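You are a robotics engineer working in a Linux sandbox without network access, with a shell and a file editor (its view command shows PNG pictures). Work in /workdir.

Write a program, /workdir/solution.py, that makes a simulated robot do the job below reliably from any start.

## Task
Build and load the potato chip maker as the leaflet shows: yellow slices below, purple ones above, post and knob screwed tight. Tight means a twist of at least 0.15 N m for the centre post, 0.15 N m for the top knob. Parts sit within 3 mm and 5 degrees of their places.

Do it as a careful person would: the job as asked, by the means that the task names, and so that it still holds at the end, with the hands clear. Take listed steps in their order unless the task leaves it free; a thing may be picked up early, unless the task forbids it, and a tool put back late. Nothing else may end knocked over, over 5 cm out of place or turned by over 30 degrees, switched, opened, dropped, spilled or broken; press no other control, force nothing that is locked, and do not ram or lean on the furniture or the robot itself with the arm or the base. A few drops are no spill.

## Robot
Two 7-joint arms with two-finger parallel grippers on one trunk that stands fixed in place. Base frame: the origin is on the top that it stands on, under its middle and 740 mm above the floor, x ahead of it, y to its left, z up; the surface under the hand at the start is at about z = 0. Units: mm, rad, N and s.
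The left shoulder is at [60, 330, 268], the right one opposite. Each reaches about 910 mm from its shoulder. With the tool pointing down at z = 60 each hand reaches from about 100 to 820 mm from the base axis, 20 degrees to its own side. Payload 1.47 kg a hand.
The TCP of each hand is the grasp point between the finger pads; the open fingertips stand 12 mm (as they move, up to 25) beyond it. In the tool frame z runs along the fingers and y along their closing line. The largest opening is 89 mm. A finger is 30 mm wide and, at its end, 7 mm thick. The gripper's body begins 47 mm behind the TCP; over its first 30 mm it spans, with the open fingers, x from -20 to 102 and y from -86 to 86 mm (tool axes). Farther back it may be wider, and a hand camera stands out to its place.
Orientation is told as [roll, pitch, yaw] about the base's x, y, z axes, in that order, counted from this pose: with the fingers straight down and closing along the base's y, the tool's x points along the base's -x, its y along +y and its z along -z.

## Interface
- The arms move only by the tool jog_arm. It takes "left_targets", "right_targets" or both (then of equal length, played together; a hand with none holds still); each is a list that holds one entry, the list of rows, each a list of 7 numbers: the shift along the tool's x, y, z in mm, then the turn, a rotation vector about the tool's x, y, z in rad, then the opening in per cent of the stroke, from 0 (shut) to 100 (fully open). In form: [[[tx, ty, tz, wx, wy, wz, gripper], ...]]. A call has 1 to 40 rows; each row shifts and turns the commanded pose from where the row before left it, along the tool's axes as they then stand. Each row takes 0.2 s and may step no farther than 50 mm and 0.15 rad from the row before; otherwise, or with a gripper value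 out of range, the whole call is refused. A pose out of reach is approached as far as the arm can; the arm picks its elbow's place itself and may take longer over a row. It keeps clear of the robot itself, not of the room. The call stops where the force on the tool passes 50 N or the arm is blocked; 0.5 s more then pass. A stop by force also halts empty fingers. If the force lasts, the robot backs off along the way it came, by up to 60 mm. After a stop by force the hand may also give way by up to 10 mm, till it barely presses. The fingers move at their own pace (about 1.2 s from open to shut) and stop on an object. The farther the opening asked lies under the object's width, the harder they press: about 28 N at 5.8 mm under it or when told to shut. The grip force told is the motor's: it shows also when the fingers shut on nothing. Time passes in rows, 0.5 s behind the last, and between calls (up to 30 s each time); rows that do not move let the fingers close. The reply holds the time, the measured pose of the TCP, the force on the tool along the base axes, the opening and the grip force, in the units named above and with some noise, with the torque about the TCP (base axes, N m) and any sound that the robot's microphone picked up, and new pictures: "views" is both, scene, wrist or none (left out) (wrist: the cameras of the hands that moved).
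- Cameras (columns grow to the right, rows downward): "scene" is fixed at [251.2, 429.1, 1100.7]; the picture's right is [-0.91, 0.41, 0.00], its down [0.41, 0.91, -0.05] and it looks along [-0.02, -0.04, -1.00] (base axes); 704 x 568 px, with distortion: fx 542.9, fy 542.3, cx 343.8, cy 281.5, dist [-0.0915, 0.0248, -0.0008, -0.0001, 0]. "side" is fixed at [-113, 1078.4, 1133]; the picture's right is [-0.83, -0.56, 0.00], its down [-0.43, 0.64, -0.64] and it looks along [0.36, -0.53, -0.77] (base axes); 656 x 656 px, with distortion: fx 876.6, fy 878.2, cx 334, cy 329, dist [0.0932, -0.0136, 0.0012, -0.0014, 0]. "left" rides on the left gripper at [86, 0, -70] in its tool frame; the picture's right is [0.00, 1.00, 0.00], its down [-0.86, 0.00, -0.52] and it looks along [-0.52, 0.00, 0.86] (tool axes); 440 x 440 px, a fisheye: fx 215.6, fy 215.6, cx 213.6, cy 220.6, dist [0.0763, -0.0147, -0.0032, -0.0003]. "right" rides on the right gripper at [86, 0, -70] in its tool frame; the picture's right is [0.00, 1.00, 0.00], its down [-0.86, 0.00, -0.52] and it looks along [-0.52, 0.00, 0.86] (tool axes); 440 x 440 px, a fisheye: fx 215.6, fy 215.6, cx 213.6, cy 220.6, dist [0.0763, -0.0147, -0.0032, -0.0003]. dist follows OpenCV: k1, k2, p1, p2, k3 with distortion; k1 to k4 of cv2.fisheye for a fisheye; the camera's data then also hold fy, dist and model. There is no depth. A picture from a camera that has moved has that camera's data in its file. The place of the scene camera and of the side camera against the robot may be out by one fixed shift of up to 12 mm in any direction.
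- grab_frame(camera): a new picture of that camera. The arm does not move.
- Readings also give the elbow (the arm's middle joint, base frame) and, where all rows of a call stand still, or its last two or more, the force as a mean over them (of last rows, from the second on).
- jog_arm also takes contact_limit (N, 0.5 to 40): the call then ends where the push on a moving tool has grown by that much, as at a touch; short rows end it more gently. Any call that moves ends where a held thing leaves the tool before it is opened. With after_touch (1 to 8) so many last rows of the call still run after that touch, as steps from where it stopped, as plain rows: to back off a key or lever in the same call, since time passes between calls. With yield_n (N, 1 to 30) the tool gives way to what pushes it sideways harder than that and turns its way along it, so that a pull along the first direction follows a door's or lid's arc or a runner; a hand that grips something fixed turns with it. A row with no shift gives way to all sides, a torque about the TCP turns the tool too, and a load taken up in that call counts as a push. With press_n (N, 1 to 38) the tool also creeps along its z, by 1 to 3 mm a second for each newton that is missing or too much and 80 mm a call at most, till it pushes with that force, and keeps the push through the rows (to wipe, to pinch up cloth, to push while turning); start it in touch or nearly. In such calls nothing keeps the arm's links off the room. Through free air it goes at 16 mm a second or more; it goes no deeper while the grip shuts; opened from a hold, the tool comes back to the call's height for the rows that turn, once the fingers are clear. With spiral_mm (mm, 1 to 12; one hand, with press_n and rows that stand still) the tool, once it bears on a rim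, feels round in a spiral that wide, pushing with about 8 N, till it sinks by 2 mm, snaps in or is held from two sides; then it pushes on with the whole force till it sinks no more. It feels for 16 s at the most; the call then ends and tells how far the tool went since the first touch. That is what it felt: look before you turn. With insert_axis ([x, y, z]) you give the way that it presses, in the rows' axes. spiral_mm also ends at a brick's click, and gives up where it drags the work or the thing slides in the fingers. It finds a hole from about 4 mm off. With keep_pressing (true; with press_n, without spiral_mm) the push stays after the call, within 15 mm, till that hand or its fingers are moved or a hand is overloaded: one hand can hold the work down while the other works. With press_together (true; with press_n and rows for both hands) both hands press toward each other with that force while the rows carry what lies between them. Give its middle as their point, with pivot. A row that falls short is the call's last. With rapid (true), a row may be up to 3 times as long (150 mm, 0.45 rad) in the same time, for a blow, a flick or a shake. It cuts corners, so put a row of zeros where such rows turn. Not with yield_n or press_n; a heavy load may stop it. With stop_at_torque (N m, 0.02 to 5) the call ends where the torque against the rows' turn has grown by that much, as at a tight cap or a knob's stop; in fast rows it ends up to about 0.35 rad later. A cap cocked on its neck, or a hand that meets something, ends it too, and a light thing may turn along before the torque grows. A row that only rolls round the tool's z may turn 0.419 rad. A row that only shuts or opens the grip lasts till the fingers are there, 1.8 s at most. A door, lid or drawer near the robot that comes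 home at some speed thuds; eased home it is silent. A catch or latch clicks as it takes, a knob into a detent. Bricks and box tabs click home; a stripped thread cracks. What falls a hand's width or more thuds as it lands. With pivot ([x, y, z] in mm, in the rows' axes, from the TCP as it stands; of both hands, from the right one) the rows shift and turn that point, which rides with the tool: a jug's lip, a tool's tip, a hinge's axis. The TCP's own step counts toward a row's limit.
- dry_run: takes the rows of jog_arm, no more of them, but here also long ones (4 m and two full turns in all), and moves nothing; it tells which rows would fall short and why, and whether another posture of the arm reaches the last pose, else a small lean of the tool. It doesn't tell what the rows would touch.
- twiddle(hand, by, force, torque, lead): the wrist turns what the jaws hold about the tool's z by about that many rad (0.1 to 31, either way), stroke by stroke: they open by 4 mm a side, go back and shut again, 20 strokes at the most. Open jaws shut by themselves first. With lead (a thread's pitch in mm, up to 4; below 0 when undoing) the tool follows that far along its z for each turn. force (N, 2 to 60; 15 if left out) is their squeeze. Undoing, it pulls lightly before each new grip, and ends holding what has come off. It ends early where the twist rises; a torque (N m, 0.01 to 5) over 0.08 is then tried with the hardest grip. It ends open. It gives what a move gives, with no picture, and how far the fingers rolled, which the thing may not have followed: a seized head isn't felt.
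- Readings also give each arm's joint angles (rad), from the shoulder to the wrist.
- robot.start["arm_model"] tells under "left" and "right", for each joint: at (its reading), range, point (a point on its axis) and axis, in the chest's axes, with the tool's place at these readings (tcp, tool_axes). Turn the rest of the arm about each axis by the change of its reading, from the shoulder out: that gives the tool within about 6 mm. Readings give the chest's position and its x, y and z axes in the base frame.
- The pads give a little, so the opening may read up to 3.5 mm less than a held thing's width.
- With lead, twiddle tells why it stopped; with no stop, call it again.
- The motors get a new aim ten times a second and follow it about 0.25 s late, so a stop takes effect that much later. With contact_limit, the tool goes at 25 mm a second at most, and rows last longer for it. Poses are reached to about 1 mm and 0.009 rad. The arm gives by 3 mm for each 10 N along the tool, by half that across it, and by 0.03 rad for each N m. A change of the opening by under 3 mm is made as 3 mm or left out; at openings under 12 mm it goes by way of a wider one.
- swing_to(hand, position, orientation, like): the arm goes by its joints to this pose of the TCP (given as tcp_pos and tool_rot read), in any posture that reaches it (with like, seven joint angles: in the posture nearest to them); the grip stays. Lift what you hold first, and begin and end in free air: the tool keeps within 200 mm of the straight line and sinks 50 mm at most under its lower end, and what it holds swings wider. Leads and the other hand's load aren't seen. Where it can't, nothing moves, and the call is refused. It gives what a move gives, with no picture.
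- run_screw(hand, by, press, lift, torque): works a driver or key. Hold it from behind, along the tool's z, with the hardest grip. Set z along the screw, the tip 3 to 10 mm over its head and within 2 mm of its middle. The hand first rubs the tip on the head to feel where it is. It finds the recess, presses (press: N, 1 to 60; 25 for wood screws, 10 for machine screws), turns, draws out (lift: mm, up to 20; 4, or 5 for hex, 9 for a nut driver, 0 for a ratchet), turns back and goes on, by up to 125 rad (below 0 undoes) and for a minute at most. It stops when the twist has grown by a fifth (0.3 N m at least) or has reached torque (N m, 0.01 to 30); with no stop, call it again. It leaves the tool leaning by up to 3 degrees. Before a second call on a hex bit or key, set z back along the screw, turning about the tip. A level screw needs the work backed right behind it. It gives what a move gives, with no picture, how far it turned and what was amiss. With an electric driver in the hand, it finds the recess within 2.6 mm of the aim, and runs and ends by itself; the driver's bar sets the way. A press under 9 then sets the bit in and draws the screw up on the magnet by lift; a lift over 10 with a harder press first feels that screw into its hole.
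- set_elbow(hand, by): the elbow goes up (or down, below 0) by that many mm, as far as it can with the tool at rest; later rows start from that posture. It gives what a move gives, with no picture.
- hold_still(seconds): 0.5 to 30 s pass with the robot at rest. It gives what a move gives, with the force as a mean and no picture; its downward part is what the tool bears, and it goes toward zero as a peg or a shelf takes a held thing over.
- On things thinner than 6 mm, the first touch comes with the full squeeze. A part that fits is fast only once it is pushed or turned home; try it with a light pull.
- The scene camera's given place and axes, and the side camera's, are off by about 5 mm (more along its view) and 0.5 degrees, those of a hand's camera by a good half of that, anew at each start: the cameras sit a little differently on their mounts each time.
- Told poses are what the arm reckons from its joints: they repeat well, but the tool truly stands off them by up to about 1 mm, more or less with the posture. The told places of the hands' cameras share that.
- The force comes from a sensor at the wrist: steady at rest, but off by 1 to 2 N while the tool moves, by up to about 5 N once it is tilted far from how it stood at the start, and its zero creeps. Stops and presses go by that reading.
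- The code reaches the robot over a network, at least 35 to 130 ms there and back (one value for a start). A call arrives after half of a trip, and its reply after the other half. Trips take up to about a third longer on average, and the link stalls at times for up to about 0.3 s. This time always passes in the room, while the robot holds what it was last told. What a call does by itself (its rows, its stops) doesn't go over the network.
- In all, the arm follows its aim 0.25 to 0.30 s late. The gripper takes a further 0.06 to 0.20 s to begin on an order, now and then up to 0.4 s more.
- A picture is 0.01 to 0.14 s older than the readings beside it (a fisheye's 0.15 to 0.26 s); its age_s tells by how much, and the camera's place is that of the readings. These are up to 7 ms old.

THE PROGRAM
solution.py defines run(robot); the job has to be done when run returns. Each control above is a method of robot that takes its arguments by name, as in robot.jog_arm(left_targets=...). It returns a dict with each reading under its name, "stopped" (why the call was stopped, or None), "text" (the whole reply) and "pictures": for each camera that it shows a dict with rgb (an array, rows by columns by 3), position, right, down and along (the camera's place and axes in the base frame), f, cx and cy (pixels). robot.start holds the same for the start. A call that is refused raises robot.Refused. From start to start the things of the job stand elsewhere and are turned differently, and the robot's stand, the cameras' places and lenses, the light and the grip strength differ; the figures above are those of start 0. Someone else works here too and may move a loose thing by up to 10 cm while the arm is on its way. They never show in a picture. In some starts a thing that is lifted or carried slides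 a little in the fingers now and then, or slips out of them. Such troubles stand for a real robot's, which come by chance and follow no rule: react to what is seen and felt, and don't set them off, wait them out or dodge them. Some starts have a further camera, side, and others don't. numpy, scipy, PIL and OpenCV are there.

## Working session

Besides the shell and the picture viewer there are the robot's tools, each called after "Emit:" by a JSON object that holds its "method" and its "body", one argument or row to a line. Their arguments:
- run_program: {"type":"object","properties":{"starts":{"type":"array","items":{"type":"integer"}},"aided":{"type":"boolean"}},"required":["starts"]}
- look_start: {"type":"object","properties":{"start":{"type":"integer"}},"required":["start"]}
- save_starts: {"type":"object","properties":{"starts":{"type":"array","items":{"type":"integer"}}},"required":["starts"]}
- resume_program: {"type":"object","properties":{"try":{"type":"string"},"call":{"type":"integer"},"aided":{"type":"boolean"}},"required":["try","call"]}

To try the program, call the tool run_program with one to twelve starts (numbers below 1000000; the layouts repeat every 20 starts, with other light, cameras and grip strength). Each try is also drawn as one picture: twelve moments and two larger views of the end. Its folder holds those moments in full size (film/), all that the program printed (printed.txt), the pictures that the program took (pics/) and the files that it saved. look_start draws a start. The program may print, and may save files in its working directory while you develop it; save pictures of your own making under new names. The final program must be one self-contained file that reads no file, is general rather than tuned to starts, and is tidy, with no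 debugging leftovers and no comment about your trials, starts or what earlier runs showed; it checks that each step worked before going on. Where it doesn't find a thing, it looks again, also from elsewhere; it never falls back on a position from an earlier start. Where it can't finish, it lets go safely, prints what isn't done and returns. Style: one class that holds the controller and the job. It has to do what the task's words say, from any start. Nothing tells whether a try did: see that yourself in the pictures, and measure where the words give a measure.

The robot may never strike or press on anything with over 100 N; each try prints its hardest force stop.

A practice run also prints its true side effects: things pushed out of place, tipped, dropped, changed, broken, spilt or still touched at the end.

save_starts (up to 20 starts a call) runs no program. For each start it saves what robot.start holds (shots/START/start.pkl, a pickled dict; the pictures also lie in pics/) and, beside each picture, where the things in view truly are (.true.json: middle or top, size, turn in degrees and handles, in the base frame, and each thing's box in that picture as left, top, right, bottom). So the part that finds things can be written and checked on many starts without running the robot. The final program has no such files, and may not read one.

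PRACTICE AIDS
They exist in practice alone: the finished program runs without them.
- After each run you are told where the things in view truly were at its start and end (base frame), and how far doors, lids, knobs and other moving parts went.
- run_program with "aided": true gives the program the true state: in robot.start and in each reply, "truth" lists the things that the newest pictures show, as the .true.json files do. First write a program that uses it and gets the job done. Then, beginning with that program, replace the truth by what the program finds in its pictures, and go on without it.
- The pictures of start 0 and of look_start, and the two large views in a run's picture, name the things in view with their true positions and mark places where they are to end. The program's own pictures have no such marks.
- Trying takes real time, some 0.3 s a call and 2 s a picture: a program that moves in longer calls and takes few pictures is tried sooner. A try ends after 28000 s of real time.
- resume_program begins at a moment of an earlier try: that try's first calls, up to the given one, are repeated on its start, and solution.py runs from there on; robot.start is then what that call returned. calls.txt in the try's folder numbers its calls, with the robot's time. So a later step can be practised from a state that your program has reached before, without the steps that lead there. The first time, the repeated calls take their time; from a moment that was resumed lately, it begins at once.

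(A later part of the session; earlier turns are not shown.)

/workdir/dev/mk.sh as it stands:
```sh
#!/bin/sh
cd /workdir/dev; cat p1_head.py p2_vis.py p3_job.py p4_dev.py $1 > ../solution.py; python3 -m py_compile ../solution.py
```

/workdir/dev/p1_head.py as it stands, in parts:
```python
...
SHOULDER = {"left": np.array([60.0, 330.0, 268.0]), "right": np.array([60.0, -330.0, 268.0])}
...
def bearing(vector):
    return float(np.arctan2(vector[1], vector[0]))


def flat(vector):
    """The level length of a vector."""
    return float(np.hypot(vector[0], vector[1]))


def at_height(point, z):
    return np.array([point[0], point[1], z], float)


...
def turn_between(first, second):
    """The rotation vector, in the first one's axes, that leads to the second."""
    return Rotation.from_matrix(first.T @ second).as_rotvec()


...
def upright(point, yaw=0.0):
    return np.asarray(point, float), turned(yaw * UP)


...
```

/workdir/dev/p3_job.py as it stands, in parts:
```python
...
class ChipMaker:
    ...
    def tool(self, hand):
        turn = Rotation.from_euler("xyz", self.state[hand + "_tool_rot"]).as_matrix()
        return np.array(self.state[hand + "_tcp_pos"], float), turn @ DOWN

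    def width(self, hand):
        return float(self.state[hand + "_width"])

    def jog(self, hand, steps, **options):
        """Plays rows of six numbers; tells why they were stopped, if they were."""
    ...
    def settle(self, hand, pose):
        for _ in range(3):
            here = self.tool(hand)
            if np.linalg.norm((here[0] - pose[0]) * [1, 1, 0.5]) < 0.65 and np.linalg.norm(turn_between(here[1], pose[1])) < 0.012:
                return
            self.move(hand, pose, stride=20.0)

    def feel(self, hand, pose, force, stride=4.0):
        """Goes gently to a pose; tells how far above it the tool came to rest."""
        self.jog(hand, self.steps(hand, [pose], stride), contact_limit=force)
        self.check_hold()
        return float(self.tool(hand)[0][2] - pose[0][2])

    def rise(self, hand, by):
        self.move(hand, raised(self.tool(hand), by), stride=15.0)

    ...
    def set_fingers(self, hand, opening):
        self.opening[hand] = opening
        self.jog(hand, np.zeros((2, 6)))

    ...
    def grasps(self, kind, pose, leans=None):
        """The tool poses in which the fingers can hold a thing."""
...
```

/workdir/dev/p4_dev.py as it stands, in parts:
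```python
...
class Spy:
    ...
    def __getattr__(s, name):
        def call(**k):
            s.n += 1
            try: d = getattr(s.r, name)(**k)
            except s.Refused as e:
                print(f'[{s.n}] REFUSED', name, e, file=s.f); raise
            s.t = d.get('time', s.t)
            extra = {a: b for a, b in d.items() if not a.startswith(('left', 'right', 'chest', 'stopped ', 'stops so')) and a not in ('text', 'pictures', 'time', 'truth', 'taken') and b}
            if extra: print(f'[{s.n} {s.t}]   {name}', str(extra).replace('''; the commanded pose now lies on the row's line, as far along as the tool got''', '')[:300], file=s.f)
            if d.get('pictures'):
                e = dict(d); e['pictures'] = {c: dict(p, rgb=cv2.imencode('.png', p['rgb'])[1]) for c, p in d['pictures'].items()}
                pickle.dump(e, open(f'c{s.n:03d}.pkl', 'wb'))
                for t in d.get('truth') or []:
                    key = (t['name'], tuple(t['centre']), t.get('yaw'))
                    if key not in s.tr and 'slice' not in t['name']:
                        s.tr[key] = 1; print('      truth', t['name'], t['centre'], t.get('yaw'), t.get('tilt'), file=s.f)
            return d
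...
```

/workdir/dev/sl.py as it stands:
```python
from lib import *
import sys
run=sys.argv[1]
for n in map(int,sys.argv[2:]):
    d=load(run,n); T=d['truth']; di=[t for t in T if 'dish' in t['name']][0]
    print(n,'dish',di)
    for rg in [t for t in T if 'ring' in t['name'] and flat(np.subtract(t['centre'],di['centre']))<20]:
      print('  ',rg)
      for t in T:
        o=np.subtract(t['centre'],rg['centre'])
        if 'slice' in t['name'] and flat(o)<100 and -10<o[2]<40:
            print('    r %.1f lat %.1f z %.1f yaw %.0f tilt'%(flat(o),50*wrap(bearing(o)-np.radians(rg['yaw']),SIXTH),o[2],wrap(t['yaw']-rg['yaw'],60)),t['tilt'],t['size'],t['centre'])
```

```bash
cd /workdir/runs; for s in 26 10 12; do echo == $s; awk '/STEP set_on_thread knob/{f=1} /STEP put_slice 1/{if(f)exit} f' 010_start$s/log.txt | grep -v "truth dish\|truth leaflet\|truth rack\|truth tray\|truth slice\|truth wall\|truth shelf" | cut -c1-210; done
```

```text
== 26
[230 367.5] STEP set_on_thread knob
[231 369.1]   jog_arm {'head pan, tilt': [-0.403, 1.201]}
[232 371.4]   swing_to {'head pan, tilt': [-0.403, 1.201]}
[233 372.4]   jog_arm {'head pan, tilt': [-0.403, 1.201]}
[234 373.2]   jog_arm {'head pan, tilt': [-0.403, 1.201]}
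[235 374.2]   jog_arm {'head pan, tilt': [-0.403, 1.201]}
[236 376.3]   swing_to {'head pan, tilt': [-0.403, 1.201]}
[237 377.6]   jog_arm {'head pan, tilt': [-0.403, 1.201]}
[238 378.4]   jog_arm {'head pan, tilt': [-0.403, 1.201]}
[238 378.4] confirm knob [ 175.5 -455.8    3.8] 0.0 1.0 0.99
[239 379.3]   jog_arm {'head pan, tilt': [-0.403, 1.201]}
[240 380.1]   jog_arm {'head pan, tilt': [-0.403, 1.201]}
[241 380.9]   jog_arm {'head pan, tilt': [-0.403, 1.201]}
[242 383.1]   jog_arm {'head pan, tilt': [-0.403, 1.201]}
[242 383.1] grab knob right miss [0.2 0.2 0.6] [-0.853, -0.424, -0.03, 3.061, 0.049, 0.747, 0.129]
[243 384.8]   jog_arm {'head pan, tilt': [-0.403, 1.201]}
[243 384.8] width 27.6 28.3 [-0.3, 0.0, -0.2]
[244 386.0]   jog_arm {'head pan, tilt': [-0.403, 1.201]}
[245 387.2]   jog_arm {'head pan, tilt': [-0.403, 1.201]}
[246 389.8]   swing_to {'head pan, tilt': [-0.403, 1.201]}
[247 390.6]   jog_arm {'head pan, tilt': [-0.403, 1.201]}
[248 391.5]   jog_arm {'head pan, tilt': [-0.403, 1.201]}
[248 391.5] still 0.73
[248 391.5] in hand knob [ 0.7  0.  -1.2] [-0.1 -1.2  0. ] 0.51 1.0
[248 391.5] confirm dish [ 288.6 -122.1    0. ] 0.0 1.0 0.88
[249 392.5]   jog_arm {'head pan, tilt': [-0.403, 1.201]}
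[250 395.7]   jog_arm {'stopped': "stopped in row 13 (right hand): the force on the tool changed by as much as was asked", 'head pan, tilt': [-0.403, 1.201]}
[250 395.7] on thread 7.9 [0.4, 0.2, 0.2] [0.03, 0.04, -0.01]
[251 397.1]   jog_arm {'head pan, tilt': [-0.403, 1.201]}
[252 398.5]   jog_arm {'head pan, tilt': [-0.403, 1.201]}
[252 398.5] STEP screw_down knob
[253 399.4]   jog_arm {'head pan, tilt': [-0.403, 1.201]}
[254 401.8]   swing_to {'head pan, tilt': [-0.403, 1.201]}
[255 403.8]   swing_to {'head pan, tilt': [-0.403, 1.201]}
[256 405.8]   swing_to {'head pan, tilt': [-0.403, 1.201]}
[257 408.7]   swing_to {'head pan, tilt': [-0.403, 1.201]}
[258 410.3]   jog_arm {'head pan, tilt': [-0.403, 1.201]}
[259 411.1]   jog_arm {'head pan, tilt': [-0.403, 1.201]}
      truth slotted ring [288.0, -122.0, 95.0] 27.0 0
[259 411.1] confirm dish [ 288.3 -122.8    0. ] 0.0 1.0 1.0
[259 411.1] stands [ 288.22 -122.57  110.65] 1.0 0.97
[260 414.4]   jog_arm {'head pan, tilt': [-0.403, 1.201]}
[261 415.2]   jog_arm {'head pan, tilt': [-0.403, 1.201]}
[262 416.0]   jog_arm {'head pan, tilt': [-0.403, 1.201]}
[263 416.8]   jog_arm {'head pan, tilt': [-0.403, 1.201]}
[264 418.4]   jog_arm {'head pan, tilt': [-0.403, 1.201]}
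[264 418.4] grip [ 288.  -122.7  141.2] 28.0 [-1.1, 2.1, 0.3] [0.09, 0.09, -0.01]
[265 421.9]   jog_arm {'head pan, tilt': [-0.403, 1.201]}
[265 421.9] stroke 3.5 [ 288.8 -122.2  140.8] [-1.5, 4.8, 5.2] [0.03, -0.03, 0.02] [0.698, 0.243, 0.428, 2.028, -0.131, 0.897, -1.658]
[266 423.5]   jog_arm {'head pan, tilt': [-0.403, 1.201]}
[267 426.1]   jog_arm {'head pan, tilt': [-0.403, 1.201]}
[268 426.9]   jog_arm {'head pan, tilt': [-0.403, 1.201]}
[269 428.3]   jog_arm {'head pan, tilt': [-0.403, 1.201]}
[269 428.3] grip [ 288.1 -122.6  140.6] 27.6 [-0.9, 1.5, 0.4] [0.12, 0.09, 0.0]
[270 431.7]   jog_arm {'head pan, tilt': [-0.403, 1.201]}
[270 431.7] stroke 7.0 [ 288.6 -122.4  139.9] [-1.5, 5.0, 6.3] [0.16, 0.18, 0.02] [0.62, 0.253, 0.511, 2.026, -0.157, 0.899, -1.641]
[271 433.6]   jog_arm {'head pan, tilt': [-0.403, 1.201]}
[272 436.0]   jog_arm {'head pan, tilt': [-0.403, 1.201]}
[273 436.8]   jog_arm {'head pan, tilt': [-0.403, 1.201]}
[274 438.2]   jog_arm {'head pan, tilt': [-0.403, 1.201]}
[274 438.2] grip [ 288.  -123.   138.7] 28.0 [0.9, 1.8, -0.1] [0.15, 0.13, -0.01]
[275 441.6]   jog_arm {'head pan, tilt': [-0.403, 1.201]}
[275 441.6] stroke 10.5 [ 288.8 -122.4  138. ] [0.6, 3.8, 4.7] [0.12, 0.13, 0.01] [0.56, 0.267, 0.576, 2.026, -0.19, 0.899, -1.613]
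[276 443.3]   jog_arm {'head pan, tilt': [-0.403, 1.201]}
[277 445.7]   jog_arm {'head pan, tilt': [-0.403, 1.201]}
[278 446.5]   jog_arm {'head pan, tilt': [-0.403, 1.201]}
[279 447.3]   jog_arm {'head pan, tilt': [-0.403, 1.201]}
[280 448.2]   jog_arm {'head pan, tilt': [-0.403, 1.201]}
[281 449.6]   jog_arm {'head pan, tilt': [-0.403, 1.201]}
[281 449.6] grip [ 287.8 -122.6  136.6] 27.6 [0.1, -0.2, -0.4] [0.09, 0.05, 0.0]
[282 453.0]   jog_arm {'head pan, tilt': [-0.403, 1.201]}
[282 453.0] stroke 13.99 [ 288.6 -122.6  136. ] [-0.6, 4.3, 6.2] [0.14, 0.15, 0.01] [0.513, 0.278, 0.627, 2.032, -0.208, 0.89, -1.597]
[283 454.8]   jog_arm {'head pan, tilt': [-0.403, 1.201]}
[284 457.3]   jog_arm {'head pan, tilt': [-0.403, 1.201]}
[285 458.1]   jog_arm {'head pan, tilt': [-0.403, 1.201]}
[286 459.5]   jog_arm {'head pan, tilt': [-0.403, 1.201]}
[286 459.5] grip [ 287.9 -122.9  135. ] 27.6 [-0.6, 0.6, -0.3] [0.15, 0.06, -0.01]
[287 462.9]   jog_arm {'head pan, tilt': [-0.403, 1.201]}
[287 462.9] stroke 17.49 [ 288.9 -122.4  134.3] [-0.9, 5.1, 5.9] [0.17, 0.16, 0.02] [0.482, 0.293, 0.663, 2.026, -0.236, 0.899, -1.583]
[288 464.8]   jog_arm {'head pan, tilt': [-0.403, 1.201]}
[289 467.2]   jog_arm {'head pan, tilt': [-0.403, 1.201]}
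[290 468.0]   jog_arm {'head pan, tilt': [-0.403, 1.201]}
[291 468.8]   jog_arm {'head pan, tilt': [-0.403, 1.201]}
[292 469.6]   jog_arm {'head pan, tilt': [-0.403, 1.201]}
[293 471.2]   jog_arm {'head pan, tilt': [-0.403, 1.201]}
[293 471.2] grip [ 287.5 -122.9  133.5] 27.6 [0.3, -0.5, -0.3] [0.05, 0.05, -0.01]
[294 479.9]   jog_arm {'head pan, tilt': [-0.403, 1.201]}
[294 479.9] stroke 19.38 [ 288.2 -121.9  133.3] [-1.9, 7.2, 10.5] [0.13, 0.11, 0.01] [0.66, 0.257, 0.469, 2.04, -0.155, 0.874, -0.033]
[295 481.7]   jog_arm {'head pan, tilt': [-0.403, 1.201]}
[296 484.1]   jog_arm {'head pan, tilt': [-0.403, 1.201]}
[297 484.9]   jog_arm {'head pan, tilt': [-0.403, 1.201]}
[298 486.4]   jog_arm {'head pan, tilt': [-0.403, 1.201]}
[298 486.4] grip [ 288.  -123.   133.3] 27.6 [-1.4, -0.4, -0.3] [0.11, 0.02, -0.03]
[299 495.0]   jog_arm {'head pan, tilt': [-0.403, 1.201]}
[299 495.0] stroke 21.28 [ 288.2 -122.   132.8] [-3.9, 7.5, 12.7] [0.19, 0.18, 0.0] [0.648, 0.258, 0.482, 2.039, -0.154, 0.876, -0.035]
[300 496.8]   jog_arm {'head pan, tilt': [-0.403, 1.201]}
[301 499.2]   jog_arm {'head pan, tilt': [-0.403, 1.201]}
[302 500.6]   jog_arm {'head pan, tilt': [-0.403, 1.201]}
[303 502.1]   jog_arm {'head pan, tilt': [-0.403, 1.201]}
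[304 502.9]   jog_arm {'head pan, tilt': [-0.403, 1.201]}
      truth drip dish [289.0, -123.0, 21.0] 165.0 0
      truth slotted ring [288.0, -123.0, 95.0] 51.0 0
      truth centre post [289.0, -123.0, 73.0] 151.0 0
[304 502.9] confirm dish [ 288.7 -123.2    0. ] 0.0 1.0 1.0
[304 502.9] stands [ 288.6  -123.06  106.39] 1.0 0.72
[304 502.9] see ring 1 [ 287.8 -122.8   86.2] 145.0 0.87 0.53 0.16
[304 502.9] confirm dish [ 288.7 -123.2    0. ] 0.0 1.0 0.98
[304 502.9] see ring again 1 [ 287.8 -122.9   86.3] 171.1 0.86 0.84 0.59
== 10
[223 342.8] STEP set_on_thread knob
[231 354.1] confirm knob [168.   79.3   4. ] 0.0 1.0 0.88
[235 358.8] grab knob left miss [ 0.7  0.2 -0.1] [1.108, -0.201, 0.063, 2.943, 0.026, 0.401, 0.101]
[236 360.4] width 27.2 28.1 [-0.1, -0.1, 0.2]
[241 366.8] still 0.79
[241 366.8] in hand knob [ 0.6 -0.  -0.6] [-0.  -0.3  0. ] 0.45 0.81
[241 366.8] confirm dish [287. 357.   0.] 0.0 1.0 0.95
[243 370.3]   jog_arm {'stopped': "stopped in row 11 (left hand): the force on the tool changed by as much as was asked"}
[243 370.3] on thread 6.87 [-0.3, 0.1, 0.3] [-0.02, -0.01, 0.0]
[245 373.1] STEP screw_down knob
      truth drip dish [287.0, 357.0, 21.0] 31.0 0
      truth slotted ring [288.0, 356.0, 95.0] -82.0 0
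      truth slotted ring [288.0, 357.0, 19.0] -22.0 0
      truth centre post [287.0, 357.0, 73.0] 143.0 0
[249 378.4] confirm dish [287.1 355.9   0. ] 0.0 1.0 1.0
[249 378.4] stands [287.27 356.   110.05] 1.0 0.89
[252 384.1] grip [287.8 355.8 142. ] 27.5 [0.6, 0.3, 0.6] [-0.03, -0.06, 0.02]
[253 387.5] stroke 3.5 [288.4 357.3 141.3] [2.3, 3.6, 5.7] [0.13, 0.04, 0.03] [0.552, -1.0, -0.691, 2.916, -0.623, 1.178, -1.237]
[258 395.1] grip [287.9 355.6 140.8] 27.9 [2.9, 0.8, 0.0] [0.02, -0.05, 0.01]
[259 398.5] stroke 6.99 [288.1 355.9 140.2] [0.7, 0.7, 5.7] [-0.04, 0.12, 0.03] [0.496, -0.963, -0.639, 2.925, -0.569, 1.14, -1.279]
[263 405.1] grip [288.  355.9 139.3] 27.5 [3.1, -0.6, 0.4] [-0.05, 0.06, 0.0]
[264 408.5] stroke 10.49 [288.  355.8 138.7] [2.5, -4.6, 6.1] [-0.01, 0.16, 0.03] [0.456, -0.939, -0.607, 2.93, -0.532, 1.115, -1.316]
[267 414.2] grip [287.7 356.4 136.3] 27.9 [3.2, 0.9, -0.1] [0.0, -0.01, 0.0]
[268 417.6] stroke 13.99 [288.2 356.1 135.5] [-0.2, -2.6, 6.7] [-0.15, 0.2, 0.03] [0.403, -0.911, -0.565, 2.943, -0.496, 1.079, -1.354]
[272 424.0] grip [288.1 356.5 135.6] 27.5 [2.4, -0.4, 0.7] [-0.03, -0.02, 0.01]
[273 427.4] stroke 17.49 [288.2 355.9 134.7] [-0.3, -2.2, 7.4] [-0.04, 0.1, 0.03] [0.374, -0.892, -0.532, 2.946, -0.464, 1.063, -1.377]
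[277 433.8] grip [288.2 356.2 133.6] 27.5 [2.7, 0.8, 0.1] [0.07, -0.01, 0.0]
[278 442.4] stroke 19.38 [288.6 356.1 133.2] [-4.1, -2.3, 11.6] [-0.03, 0.16, 0.03] [0.037, -0.801, -0.173, 2.967, -0.145, 0.974, -0.033]
[282 449.0] grip [288.  356.3 133.4] 27.5 [3.0, 1.2, 0.3] [-0.02, 0.01, 0.02]
[283 457.6] stroke 21.28 [288.5 356.2 133. ] [-2.0, -0.9, 11.6] [-0.02, 0.25, 0.03] [0.021, -0.803, -0.154, 2.971, -0.133, 0.969, -0.044]
      truth drip dish [288.0, 356.0, 21.0] 30.0 0
      truth slotted ring [289.0, 356.0, 95.0] -65.0 0
      truth slotted ring [289.0, 357.0, 19.0] -23.0 0
      truth centre post [288.0, 356.0, 73.0] 141.0 0
[288 465.2] confirm dish [288.5 355.4   0. ] 0.0 1.0 1.0
[288 465.2] stands [288.54 355.4  106.26] 1.0 0.91
[288 465.2] see ring 1 [289.4 356.2  86.3] 35.7 0.87 0.49 0.1
[288 465.2] confirm dish [288.6 355.4   0. ] 0.0 1.0 1.0
[288 465.2] see ring again 1 [289.4 356.2  86.3] 55.0 0.91 0.81 0.53
== 12
[222 342.9] STEP set_on_thread knob
[230 354.1] confirm knob [267.4 -69.4   4.5] 0.0 1.0 1.0
[232 357.0] grab knob left miss [-0.1 -0.1 -0.3] [1.061, 0.281, 0.03, 2.327, -0.016, 0.529, 0.056]
[233 358.8] width 0.0 15.7 [0.3, 0.0, 0.2]
[234 360.5] SETBACK the fingers missed the knob
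[235 361.9] STEP set_on_thread knob
[241 372.8] search knob [(array([ 231.2, -138. ,    3. ]), 1.0, 0.94)]
[241 372.8] search ring []
[241 372.8] search post []
[251 391.1] confirm knob [ 230.9 -141.4    4.5] 0.0 1.0 0.95
[253 394.1] grab knob left miss [-0.  -0.1  0.2] [1.175, 0.41, 0.049, 2.119, -0.04, 0.613, 0.731]
[254 395.6] width 27.6 22.1 [0.0, 0.6, 0.2]
[259 402.0] still 0.93
[259 402.0] in hand knob [ 0.3 -0.  -0.1] [ 0.  -0.3 -0. ] 0.46 0.93
[259 402.0] confirm dish [325.5 284.5   0. ] 0.0 1.0 0.95
[261 405.6]   jog_arm {'stopped': "stopped in row 9 (left hand): the force on the tool changed by as much as was asked"}
[261 405.6] on thread 8.55 [1.6, 0.2, -0.3] [0.01, -0.01, 0.01]
[263 408.4] STEP screw_down knob
[267 413.3] confirm dish [326.7 283.2   0. ] 0.0 1.0 1.0
[267 413.3] stands [326.93 283.21 109.43] 1.0 0.88
[269 417.9] grip [327.4 283.1 141.3] 27.9 [2.0, 0.2, 0.2] [0.0, 0.02, 0.01]
[270 421.3] stroke 3.5 [326.5 284.3 140.5] [-2.3, 3.6, 4.1] [0.13, -0.09, 0.03] [0.773, -0.709, -0.62, 2.815, -0.471, 0.995, -1.37]
[274 427.7] grip [325.9 283.4 140.8] 27.6 [-2.6, -0.1, 0.9] [0.03, 0.03, 0.02]
[275 431.2] stroke 6.99 [326.2 283.  139.9] [-5.8, 2.0, 7.3] [0.06, 0.06, 0.02] [0.726, -0.688, -0.571, 2.82, -0.428, 0.977, -1.407]
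[281 439.2] grip [326.2 284.1 138.9] 27.9 [-2.4, 0.0, 0.8] [0.01, 0.08, 0.02]
[282 442.6] stroke 10.49 [326.4 282.9 138.5] [-7.3, -5.1, 7.1] [0.01, 0.11, 0.04] [0.667, -0.665, -0.518, 2.827, -0.377, 0.951, -1.454]
[286 449.1] grip [326.1 282.9 137.1] 27.6 [-2.5, -0.2, 0.9] [0.0, 0.05, 0.03]
[287 452.6] stroke 13.99 [326.6 283.8 136.3] [-5.0, 4.3, 5.7] [0.04, 0.08, 0.03] [0.621, -0.644, -0.471, 2.833, -0.347, 0.934, -1.478]
[290 458.1] grip [326.  283.2 135.2] 27.6 [-1.1, -0.1, 0.6] [0.01, 0.06, 0.03]
[291 461.5] stroke 17.49 [326.4 283.5 134.7] [-5.8, 1.3, 6.3] [0.04, 0.12, 0.03] [0.592, -0.634, -0.445, 2.838, -0.325, 0.918, -1.496]
[295 468.4] grip [326.1 283.3 134.1] 27.6 [0.2, -0.2, 0.0] [0.02, 0.01, 0.01]
[296 477.0] stroke 19.38 [326.3 283.3 133.7] [-5.8, 1.0, 10.5] [0.03, 0.12, 0.04] [0.246, -0.579, -0.077, 2.848, -0.054, 0.878, -0.105]
[300 483.5] grip [326.3 283.3 132.7] 27.6 [-0.9, -0.3, 0.4] [0.02, 0.03, 0.01]
[301 492.0] stroke 21.28 [326.4 283.3 132.2] [-5.9, 1.3, 10.1] [0.04, 0.11, 0.04] [0.23, -0.579, -0.061, 2.854, -0.044, 0.869, -0.119]
      truth drip dish [327.0, 283.0, 21.0] 171.0 0
      truth slotted ring [326.0, 284.0, 95.0] -39.0 0
      truth slotted ring [328.0, 284.0, 19.0] -38.0 0
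      truth centre post [327.0, 283.0, 72.0] 138.0 0
[306 499.4] confirm dish [326.  281.8   0. ] 0.0 1.0 1.0
[306 499.4] stands [326.11 281.77 105.66] 1.0 0.89
[306 499.4] see ring 1 [325.6 283.2  86.4] 81.1 0.92 0.84 0.73
```

```bash
cd /workdir/runs; for d in 009_* 010_*; do echo == $d; grep -E "STEP screw|stands|stroke|torque|twist|on thread" $d/log.txt | awk '/stroke/{last=$0; next} {if(last){print substr(last,1,100)}; last=""; print substr($0,1,140)}' | grep -v "STEP"; done 2>&1 | head -150
```

```text
== 009_start0
[120 224.7] on thread 8.71 [-0.2, 0.2, 0.3] [-0.04, 0.04, -0.01]
[124 233.0] stands [322.24 310.33  37.13] 1.0 0.86
[147 283.5] stroke 17.49 [322.4 311.2  86.8] [-1.7, 3.3, 5.7] [-0.01, 0.02, -0.01] [-1.899, 1.283, 1
[152 297.6]   jog_arm {'stopped': 'stopped in row 33 (left hand): the torque grew by the amount asked; the commanded pose is now the measure
[152 297.6] stroke 18.95 [321.1 310.5  86.1] [-0.7, 1.7, 0.8] [-0.42, -0.19, -0.22] [-2.023, 0.988, 
[156 303.2] stands [321.86 310.6   27.36] 1.0 0.78
== 009_start1
[118 218.0] on thread 9.94 [-0.1, -0.4, -0.3] [0.06, -0.01, -0.01]
[122 226.1] stands [346.77 353.67  37.3 ] 1.0 0.87
[148 279.0] stroke 17.5 [346.7 352.5  87.3] [-0.1, -5.0, 5.2] [-0.22, 0.13, 0.02] [-1.97, 1.206, 1.8
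[153 293.0]   jog_arm {'stopped': 'stopped in row 33 (left hand): the torque grew by the amount asked; the commanded pose is now the measure
[153 293.0] stroke 18.95 [347.3 353.7  85.4] [-2.7, 0.7, 0.8] [-0.37, -0.17, -0.08] [-2.089, 0.887, 
[157 298.4] stands [347.54 353.49  28.03] 1.0 0.78
== 009_start2
[124 241.3] on thread 10.84 [-1.0, -0.7, -0.7] [-0.01, -0.06, 0.01]
[131 259.6] stands [326.47 -33.75  37.59] 1.0 0.9
[158 312.0] stroke 17.49 [326.4 -33.7  85.9] [-0.7, 3.7, 5.3] [0.21, -0.02, 0.0] [0.066, 0.251, 0.88
[164 326.6]   jog_arm {'stopped': 'stopped in row 35 (left hand): the torque grew by the amount asked; the commanded pose is now the measure
[164 326.6] stroke 19.04 [326.7 -34.2  86. ] [-0.6, 0.4, 0.8] [0.0, 0.06, -0.12] [0.37, 0.192, 0.571
[168 332.3] stands [326.71 -33.08  27.66] 1.0 0.83
== 009_start3
[121 211.9] on thread 8.95 [-0.5, -1.3, 0.4] [0.05, 0.03, 0.01]
[125 219.8] stands [283.86 329.98  36.41] 1.0 0.78
[129 230.1] stroke 2.54 [283.7 331.3  94.6] [0.4, -0.3, 0.3] [0.06, 0.05, 0.0] [-2.367, 1.019, 2.203
[133 235.1] stands [283.66 332.14  34.41] 1.0 0.88
== 009_start5
[118 228.0] on thread 8.63 [-0.4, -3.0, 1.8] [0.08, 0.02, 0.02]
[122 235.9] stands [280.4  147.73  38.02] 1.0 0.93
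[151 289.2] stroke 17.5 [282.  146.5  87.2] [1.1, -4.6, 5.9] [-0.02, 0.13, 0.03] [1.082, 0.365, 0.05
[156 302.6]   jog_arm {'stopped': 'stopped in row 33 (right hand): the torque grew by the amount asked; the commanded pose is now the measur
[156 302.6] stroke 18.96 [281.3 147.6  85.8] [-0.2, -0.6, 0.7] [-0.13, -0.16, -0.26] [0.761, 0.403, 
[160 307.7] stands [280.8  147.55  27.96] 1.0 0.83
[194 376.4] on thread 7.32 [0.7, 0.5, 0.7] [-0.04, 0.07, 0.01]
== 009_start6
[127 238.1] on thread 10.42 [0.6, -0.5, 0.8] [0.13, 0.08, -0.01]
[134 254.7] stands [ 287.77 -122.94   36.65] 1.0 0.92
[164 309.9] stroke 17.48 [ 288.8 -123.    87.4] [1.9, -0.3, 4.3] [0.13, 0.09, 0.01] [0.386, 0.424, 0
[171 325.1]   jog_arm {'stopped': 'stopped in row 33 (left hand): the torque grew by the amount asked; the commanded pose is now the measure
[171 325.1] stroke 18.96 [ 287.3 -122.1   86.5] [1.1, -0.3, 0.4] [-0.26, 0.13, -0.09] [0.7, 0.342, 0
[175 330.1] stands [ 287.91 -121.7    27.36] 1.0 0.83
== 009_start7
[128 238.8] on thread 8.1 [-1.1, -2.3, 1.6] [0.15, -0.01, -0.01]
[135 254.4] stands [337.94 -74.54  36.86] 1.0 0.79
[159 302.6] stroke 17.48 [338.7 -73.9  86.8] [0.4, 3.2, 4.4] [0.03, 0.07, 0.01] [1.339, 0.288, -0.38
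[164 316.2]   jog_arm {'stopped': 'stopped in row 33 (left hand): the torque grew by the amount asked; the commanded pose is now the measure
[164 316.2] stroke 18.95 [338.6 -74.2  85.3] [-0.5, 0.4, 1.7] [0.3, 0.03, -0.13] [1.559, 0.332, -0.6
[168 321.0] stands [337.86 -73.4   27.46] 1.0 0.86
== 009_start8
[123 245.3] on thread 9.54 [0.4, -0.5, -0.1] [0.09, 0.07, -0.02]
[127 253.0] stands [330.43  -1.2   36.88] 1.0 0.85
[155 307.9] stroke 17.48 [329.8  -0.5  87.2] [-3.9, 0.2, 4.6] [-0.01, 0.08, 0.02] [0.586, 0.087, 0.2
[160 322.1]   jog_arm {'stopped': 'stopped in row 33 (right hand): the torque grew by the amount asked; the commanded pose is now the measur
[160 322.1] stroke 18.96 [329.6  -1.5  85.9] [1.0, 0.5, 0.4] [-0.01, -0.02, -0.21] [0.464, 0.094, 0.
[164 327.6] stands [329.36  -1.53  27.84] 1.0 0.89
[193 387.1] on thread 6.86 [-0.8, 2.0, 0.2] [-0.02, 0.08, 0.01]
== 010_start10
[155 221.8] on thread 8.7 [0.4, -1.5, -0.5] [0.07, 0.02, 0.01]
[161 230.5] stands [288.25 357.31  36.93] 1.0 0.88
[188 283.1] stroke 17.49 [288.3 357.8  86.6] [-2.5, 1.6, 2.9] [0.2, -0.08, 0.03] [0.278, -0.705, -0.
[194 297.3]   jog_arm {'stopped': 'stopped in row 33 (left hand): the torque grew by the amount asked; the commanded pose is now the measure
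[194 297.3] stroke 18.96 [288.1 357.   86. ] [0.4, 0.9, -0.1] [-0.24, -0.16, -0.16] [-0.082, -0.639,
[198 302.7] stands [287.58 357.01  27.96] 1.0 0.82
[243 370.3] on thread 6.87 [-0.3, 0.1, 0.3] [-0.02, -0.01, 0.0]
[249 378.4] stands [287.27 356.   110.05] 1.0 0.89
[283 457.6] stroke 21.28 [288.5 356.2 133. ] [-2.0, -0.9, 11.6] [-0.02, 0.25, 0.03] [0.021, -0.803, 
[288 465.2] stands [288.54 355.4  106.26] 1.0 0.91
== 010_start115
[159 218.7] on thread 10.32 [-0.4, -0.2, 0.4] [0.01, 0.06, -0.01]
[165 227.0] stands [347.57 322.02  37.72] 1.0 0.93
[188 277.9] stroke 17.51 [347.6 321.1  87.5] [-0.9, -2.7, 5.1] [0.01, 0.09, 0.03] [0.386, -0.398, -0
[193 291.4]   jog_arm {'stopped': 'stopped in row 33 (left hand): the torque grew by the amount asked; the commanded pose is now the measure
[193 291.4] stroke 18.96 [348.2 322.   85.9] [0.5, 0.5, 0.2] [0.31, -0.02, 0.09] [0.023, -0.367, 0.0
[197 296.8] stands [347.86 322.23  28.56] 1.0 0.82
[243 366.7] on thread 7.2 [0.1, 0.3, 0.4] [-0.01, 0.07, 0.03]
[249 374.6] stands [346.55 321.87 110.98] 1.0 0.91
[285 454.5] stroke 21.29 [347.4 321.5 132.7] [-2.0, -1.1, 10.4] [-0.04, 0.13, 0.02] [0.11, -0.513, -
[290 461.8] stands [346.41 321.72 106.56] 1.0 0.78
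== 010_start12
[150 213.4] on thread 8.17 [1.9, -0.9, -1.6] [0.1, 0.01, 0.02]
[159 227.8] stands [327.73 284.29  35.93] 1.0 0.89
[186 278.5] stroke 17.5 [328.1 285.2  87.8] [1.3, 3.7, 5.1] [0.02, 0.07, 0.04] [0.52, -0.468, -0.412
[192 292.8]   jog_arm {'stopped': 'stopped in row 33 (left hand): the torque grew by the amount asked; the commanded pose is now the measure
[192 292.8] stroke 18.96 [327.6 284.5  85.3] [0.4, 0.0, -0.1] [-0.03, -0.06, -0.17] [0.143, -0.433, 
[196 298.0] stands [325.87 284.76  26.67] 1.0 0.81
[261 405.6] on thread 8.55 [1.6, 0.2, -0.3] [0.01, -0.01, 0.01]
[267 413.3] stands [326.93 283.21 109.43] 1.0 0.88
[301 492.0] stroke 21.28 [326.4 283.3 132.2] [-5.9, 1.3, 10.1] [0.04, 0.11, 0.04] [0.23, -0.579, -0.
[306 499.4] stands [326.11 281.77 105.66] 1.0 0.89
== 010_start17
[170 267.9] on thread 9.48 [0.1, 0.7, 0.3] [-0.12, 0.01, 0.01]
[179 285.2] stands [ 361.26 -145.29   37.05] 1.0 0.89
[207 340.4] stroke 17.5 [ 361.9 -144.8   86.9] [-0.2, 2.1, 4.8] [0.07, 0.06, 0.02] [0.426, 0.578, 0.
[213 355.5]   jog_arm {'stopped': 'stopped in row 33 (left hand): the torque grew by the amount asked; the commanded pose is now the measure
[213 355.5] stroke 18.97 [ 361.1 -144.7   85.6] [0.1, 1.5, -0.2] [-0.14, 0.23, -0.15] [0.73, 0.492, 
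[217 360.9] stands [ 361.03 -144.79   28.04] 1.0 0.84
[261 427.1] on thread 6.91 [-0.1, 0.4, 0.4] [-0.09, -0.02, -0.01]
[270 443.9] stands [ 361.26 -144.92  110.87] 1.0 0.92
[308 528.4] stroke 21.27 [ 361.2 -144.8  133. ] [-4.8, 7.5, 13.4] [0.14, 0.13, 0.03] [0.651, 0.433, 
[313 536.3] stands [ 361.14 -145.13  106.69] 1.0 0.78
== 010_start23
[154 222.5] on thread 9.14 [-0.2, 0.0, 0.2] [0.01, 0.01, 0.01]
[160 231.1] stands [284.34 330.4   36.66] 1.0 0.9
[185 282.6] stroke 17.51 [284.5 330.3  86.3] [-1.0, -0.6, 6.3] [0.18, 0.29, -0.02] [0.374, -0.737, -
[192 298.5]   jog_arm {'stopped': 'stopped in row 33 (left hand): the torque grew by the amount asked; the commanded pose is now the measure
[192 298.5] stroke 18.96 [284.6 330.4  86.4] [0.9, 0.3, 0.5] [-0.14, 0.18, -0.26] [0.016, -0.682, -0
[196 304.1] stands [284.35 330.28  27.85] 1.0 0.84
[241 376.9] on thread 6.61 [0.3, -0.3, 0.4] [0.08, 0.03, 0.03]
[247 385.1] stands [284.11 329.65 110.57] 1.0 0.97
[287 470.7] stroke 21.28 [284.5 329.8 133.1] [-5.2, 4.8, 10.0] [0.02, 0.09, 0.03] [0.112, -0.829, -0
[292 478.5] stands [285.38 329.29 106.04] 1.0 0.91
== 010_start26
[162 241.4] on thread 10.45 [-1.0, -1.3, -0.7] [-0.02, 0.08, 0.0]
[171 257.7] stands [ 288.39 -122.65   36.6 ] 1.0 0.93
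[197 309.5] stroke 17.5 [ 288.3 -122.4   86.9] [0.0, 1.6, 3.7] [-0.02, -0.09, 0.01] [0.438, 0.401, 0
[202 324.3]   jog_arm {'stopped': 'stopped in row 39 (left hand): the torque grew by the amount asked; the commanded pose is now the measure
[202 324.3] stroke 19.24 [ 288.3 -122.4   85.5] [-0.1, 0.4, 0.6] [0.22, -0.04, -0.12] [0.696, 0.346,
[206 329.6] stands [ 288.36 -121.96   27.67] 1.0 0.86
[250 395.7] on thread 7.9 [0.4, 0.2, 0.2] [0.03, 0.04, -0.01]
[259 411.1] stands [ 288.22 -122.57  110.65] 1.0 0.97
[299 495.0] stroke 21.28 [ 288.2 -122.   132.8] [-3.9, 7.5, 12.7] [0.19, 0.18, 0.0] [0.648, 0.258, 0
[304 502.9] stands [ 288.6  -123.06  106.39] 1.0 0.72
== 010_start42
[168 259.2] on thread 9.7 [-1.0, -1.3, 0.2] [-0.17, -0.01, -0.01]
[177 274.8] stands [326.19 -34.    36.61] 1.0 0.92
[202 326.9] stroke 17.48 [327.3 -32.8  87.2] [1.1, 3.3, 4.3] [0.07, 0.08, 0.02] [0.361, 0.185, 0.578
[207 341.2]   jog_arm {'stopped': 'stopped in row 35 (left hand): the torque grew by the amount asked; the commanded pose is now the measure
[207 341.2] stroke 19.04 [326.3 -33.2  86.3] [-0.5, 0.4, -0.1] [0.14, -0.24, 0.03] [0.548, 0.171, 0.
[211 346.6] stands [325.99 -33.26  27.83] 1.0 0.8
[257 416.2] on thread 8.1 [1.8, 2.6, -0.2] [-0.03, 0.04, -0.03]
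[266 431.0] stands [326.41 -33.97 110.52] 1.0 0.85
[305 515.5] stroke 21.27 [326.5 -34.  132.9] [-5.1, 6.3, 12.4] [0.16, 0.15, 0.03] [0.511, 0.072, 0.4
[310 523.5] stands [326.64 -34.66 106.21] 1.0 0.91
== 010_start9
[158 242.9] on thread 9.24 [0.5, 0.2, 0.3] [-0.03, 0.05, 0.0]
[164 252.1] stands [358.03 193.18  36.39] 1.0 0.87
[189 305.8] stroke 17.49 [356.4 194.6  86.1] [-3.3, -1.3, 4.5] [0.2, -0.03, 0.04] [1.22, 0.606, -0.2
[194 320.0]   jog_arm {'stopped': 'stopped in row 34 (right hand): the torque grew by the amount asked; the commanded pose is now the measur
[194 320.0] stroke 18.97 [357.5 193.1  86.1] [-1.1, 0.1, 0.0] [0.11, -0.1, -0.15] [0.904, 0.606, 0.1
[198 325.3] stands [357.29 193.17  28.11] 1.0 0.8
[239 388.4] on thread 7.21 [-1.7, -2.9, -0.5] [0.02, -0.11, -0.01]
[248 406.2] stands [357.77 192.58 110.53] 1.0 0.82
[282 488.3] stroke 21.29 [356.4 192.5 132.7] [-4.9, -5.9, 12.2] [-0.11, 0.04, 0.03] [0.918, 0.532, 0
[287 496.2] stands [357.82 192.98 106.49] 1.0 0.87
```

```bash
cd /workdir/runs; ls 010_start26; ls 010_start26/film | head -30; cat 010_start26/printed.txt; ls ../shots/0 ../shots/0/pics
```

```text
c001.pkl
c002.pkl
c006.pkl
c011.pkl
c014.pkl
c022.pkl
c028.pkl
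c035.pkl
c043.pkl
c050.pkl
c054.pkl
c062.pkl
c069.pkl
c073.pkl
c081.pkl
c086.pkl
c090.pkl
c098.pkl
c103.pkl
c107.pkl
c117.pkl
c124.pkl
c128.pkl
c136.pkl
c141.pkl
c148.pkl
c152.pkl
c160.pkl
c171.pkl
c206.pkl
c212.pkl
c215.pkl
c223.pkl
c230.pkl
c234.pkl
c238.pkl
c248.pkl
c259.pkl
c304.pkl
c308.pkl
c318.pkl
c323.pkl
c327.pkl
c336.pkl
c341.pkl
c345.pkl
c353.pkl
c360.pkl
c364.pkl
c372.pkl
c378.pkl
c382.pkl
c391.pkl
c396.pkl
c400.pkl
c408.pkl
c413.pkl
calls.txt
film
film.png
log.txt
pics
printed.txt
solution.py
00_0s.png
01_35s.png
02_60s.png
03_96s.png
04_123s.png
05_172s.png
06_214s.png
07_298s.png
08_369s.png
09_509s.png
10_596s.png
11_665s.png
../shots/0:
pics
start.pkl

../shots/0/pics:
000_left.json
000_left.png
000_left.true.json
000_right.json
000_right.png
000_right.true.json
000_scene.json
000_scene.png
000_scene.true.json
000_side.json
000_side.png
000_side.true.json
```

```bash
cd /workdir/dev; sed -i "s/'stopped ', 'stops so'/'stopped ', 'stops so', 'head'/" p4_dev.py
cat > x2.py <<'EOF'

def dev_hook(job):
    def run():
        h='left' if job.tool('left')[0][2]<300 else 'right'; L=job.log; job.opening[h]=44
        def show(tag):
            s=job.state; d=job.robot.r.grab_frame(camera=h)
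            L(tag,job.tool(h)[0],np.array(s[h+'_tool_rot'])*57.3,'F',s[h+'_contact_force'],'M',s[h+'_moment'],job.width(h),
              [(t['name'][-4:],t['centre'][2],t['yaw'],t['tilt']) for t in d['truth'] if 'slice' not in t['name'] and flat(np.subtract(t['centre'],c))<30])
        c=np.array([288.3,-122.8,0]); show('start'); turns=0
        def start():
            foot=at_height(c,104+max(6.4-1.25*turns/6.283,0))
            return job.grasps('knob',upright(foot,bearing(foot-SHOULDER[h])+np.pi+1.75),(0,))[0]
        job.feel(h,start(),5)
        for k in range(12):
            job.settle(h,start()); job.set_fingers(h,0); show('grip'); before=job.tool(h)
            rows=[[0,0,0,0,0,0.25]]*14 if turns<27 else [[0]*6]*2+[[0,0,0,0,0,0.05]]*38
            stopped=job.jog(h,rows,press_n=6 if turns<27 else 12,stop_at_torque=0.22)
            turns+=turn_between(before[1],job.tool(h)[1])[2]%(2*np.pi)
            show(f'stroke {turns:.2f}')
            if stopped: job.jog(h,np.zeros((3,6))); show('still')
            job.set_fingers(h,36.6); show('open')
            if stopped: break
            job.jog(h,[[0,0,0,0,0,-sum(r[5] for r in rows)/9]]*9); show('back')
        job.set_fingers(h,44); job.rise(h,50); show('end')
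    job.run=run
EOF
./mk.sh x2.py; python3 sl.py 010_start26 413; python3 sl.py 010_start10 $(ls ../runs/010_start10/c*.pkl | tail -1 | sed 's/.*c\([0-9]*\).pkl/\1/')
```

```text
413 dish {'name': 'drip dish', 'centre': [289.0, -123.0, 21.0], 'size': [190.0, 190.0, 41.0], 'yaw': 165.0, 'tilt': 0, 'foot_top_z': [0.0, 41.0]}
   {'name': 'slotted ring', 'centre': [288.0, -123.0, 95.0], 'size': [152.0, 152.0, 18.0], 'yaw': 52.0, 'tilt': 0, 'foot_top_z': [86.0, 104.0]}
    r 49.4 lat -0.5 z 16.0 yaw -1 tilt 8 [44.0, 3.0, 44.0] [270.0, -77.0, 111.0]
    r 48.4 lat -0.3 z 16.0 yaw -1 tilt 7 [44.0, 3.0, 44.0] [318.0, -85.0, 111.0]
    r 48.4 lat 0.8 z 16.0 yaw -1 tilt 6 [44.0, 3.0, 44.0] [336.0, -129.0, 111.0]
    r 48.5 lat -0.2 z 16.0 yaw 0 tilt 8 [44.0, 3.0, 44.0] [306.0, -168.0, 111.0]
    r 47.6 lat -0.9 z 16.0 yaw 0 tilt 7 [44.0, 3.0, 44.0] [258.0, -160.0, 111.0]
    r 51.4 lat 1.1 z 16.0 yaw -1 tilt 9 [44.0, 3.0, 44.0] [237.0, -117.0, 111.0]
   {'name': 'slotted ring', 'centre': [289.0, -122.0, 19.0], 'size': [152.0, 152.0, 18.0], 'yaw': -34.0, 'tilt': 0, 'foot_top_z': [10.0, 28.0]}
    r 48.8 lat -0.4 z 16.0 yaw 2 tilt 8 [44.0, 3.0, 44.0] [333.0, -101.0, 35.0]
    r 51.9 lat 0.0 z 16.0 yaw 0 tilt 5 [44.0, 3.0, 44.0] [332.0, -151.0, 35.0]
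    r 48.1 lat 0.4 z 16.0 yaw 0 tilt 7 [44.0, 3.0, 44.0] [286.0, -170.0, 35.0]
    r 51.4 lat 0.5 z 16.0 yaw 0 tilt 8 [44.0, 3.0, 44.0] [243.0, -145.0, 35.0]
    r 49.6 lat -0.3 z 16.0 yaw 0 tilt 8 [44.0, 3.0, 44.0] [248.0, -94.0, 35.0]
    r 51.2 lat -0.4 z 16.0 yaw 0 tilt 8 [44.0, 3.0, 44.0] [293.0, -71.0, 35.0]
397 dish {'name': 'drip dish', 'centre': [288.0, 356.0, 21.0], 'size': [190.0, 190.0, 41.0], 'yaw': 30.0, 'tilt': 0, 'foot_top_z': [0.0, 41.0]}
   {'name': 'slotted ring', 'centre': [288.0, 357.0, 95.0], 'size': [152.0, 152.0, 18.0], 'yaw': -64.0, 'tilt': 0, 'foot_top_z': [86.0, 104.0]}
    r 52.1 lat 0.6 z 16.0 yaw 0 tilt 15 [44.0, 3.0, 44.0] [340.0, 354.0, 111.0]
    r 51.4 lat 0.5 z 16.0 yaw -1 tilt 18 [44.0, 3.0, 44.0] [311.0, 311.0, 111.0]
    r 51.4 lat -2.7 z 16.0 yaw -1 tilt 11 [44.0, 3.0, 44.0] [257.0, 316.0, 111.0]
    r 51.2 lat -0.4 z 16.0 yaw 0 tilt 8 [44.0, 3.0, 44.0] [237.0, 361.0, 111.0]
    r 49.7 lat -0.9 z 16.0 yaw 1 tilt 8 [44.0, 3.0, 44.0] [267.0, 402.0, 111.0]
    r 50.8 lat 1.6 z 16.0 yaw -1 tilt 9 [44.0, 3.0, 44.0] [315.0, 400.0, 111.0]
   {'name': 'slotted ring', 'centre': [289.0, 357.0, 19.0], 'size': [152.0, 152.0, 18.0], 'yaw': -23.0, 'tilt': 0, 'foot_top_z': [10.0, 28.0]}
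    r 51.4 lat 0.1 z 16.0 yaw -1 tilt 6 [44.0, 3.0, 44.0] [330.0, 388.0, 35.0]
    r 52.0 lat 0.3 z 16.0 yaw 0 tilt 8 [44.0, 3.0, 44.0] [337.0, 337.0, 35.0]
    r 51.2 lat -2.2 z 16.0 yaw 1 tilt 11 [44.0, 3.0, 44.0] [293.0, 306.0, 35.0]
    r 47.8 lat 0.3 z 16.0 yaw 0 tilt 21 [44.0, 3.0, 44.0] [251.0, 328.0, 35.0]
    r 51.5 lat -0.9 z 16.0 yaw 0 tilt 9 [44.0, 3.0, 44.0] [242.0, 378.0, 35.0]
    r 51.4 lat -0.3 z 16.0 yaw 0 tilt 8 [44.0, 3.0, 44.0] [283.0, 408.0, 35.0]
```

Emit:
{"method": "resume_program", "body": {
  "try": "010_start26",
  "call": 259,
  "aided": true
}}

```text
start 26: the program ran to its end; ended at 569 s after 120 calls; force stops 0; side effects: none; picture: runs/011_start26/film.png
truly, at the start (base frame, mm): drip dish middle [289.0, -122.0, 21.0], turned 165.0 degrees; slotted ring middle [158.0, -586.0, 13.0], turned -104.0 degrees; yellow potato slice middle [190.0, 77.0, 28.0], turned -92.0 degrees; yellow potato slice middle [234.0, 75.0, 28.0], turned -92.0 degrees; yellow potato slice middle [278.0, 74.0, 28.0], turned -92.0 degrees; yellow potato slice middle [322.0, 73.0, 28.0], turned -92.0 degrees; yellow potato slice middle [366.0, 72.0, 28.0], turned -92.0 degrees; yellow potato slice middle [410.0, 70.0, 28.0], turned -92.0 degrees; slotted ring middle [325.0, -535.0, 13.0], turned -104.0 degrees; purple potato slice middle [192.0, 157.0, 28.0], turned -92.0 degrees; purple potato slice middle [236.0, 155.0, 28.0], turned -92.0 degrees; purple potato slice middle [280.0, 154.0, 28.0], turned -92.0 degrees; purple potato slice middle [324.0, 153.0, 28.0], turned -92.0 degrees; purple potato slice middle [368.0, 152.0, 28.0], turned -92.0 degrees; purple potato slice middle [412.0, 150.0, 28.0], turned -92.0 degrees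; centre post middle [308.0, -665.0, 49.0], turned 76.0 degrees
truly, at the end (base frame, mm): drip dish middle [289.0, -123.0, 21.0], turned 165.0 degrees; slotted ring middle [288.0, -123.0, 95.0], turned 169.0 degrees; yellow potato slice middle [333.0, -101.0, 35.0], turned 28.0 degrees; yellow potato slice middle [332.0, -151.0, 35.0], turned -34.0 degrees; yellow potato slice middle [286.0, -170.0, 35.0], turned -94.0 degrees; yellow potato slice middle [243.0, -145.0, 35.0], turned 26.0 degrees; yellow potato slice middle [248.0, -95.0, 35.0], turned -33.0 degrees; yellow potato slice middle [293.0, -71.0, 35.0], turned -94.0 degrees; slotted ring middle [289.0, -122.0, 19.0], turned -34.0 degrees; purple potato slice middle [192.0, 157.0, 28.0], turned -92.0 degrees; purple potato slice middle [236.0, 155.0, 28.0], turned -92.0 degrees; purple potato slice middle [280.0, 154.0, 28.0], turned -92.0 degrees; purple potato slice middle [324.0, 153.0, 28.0], turned -92.0 degrees; purple potato slice middle [368.0, 152.0, 28.0], turned -92.0 degrees; purple potato slice middle [412.0, 150.0, 28.0], turned -92.0 degrees; centre post middle [289.0, -123.0, 73.0], turned 152.0 degrees
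```

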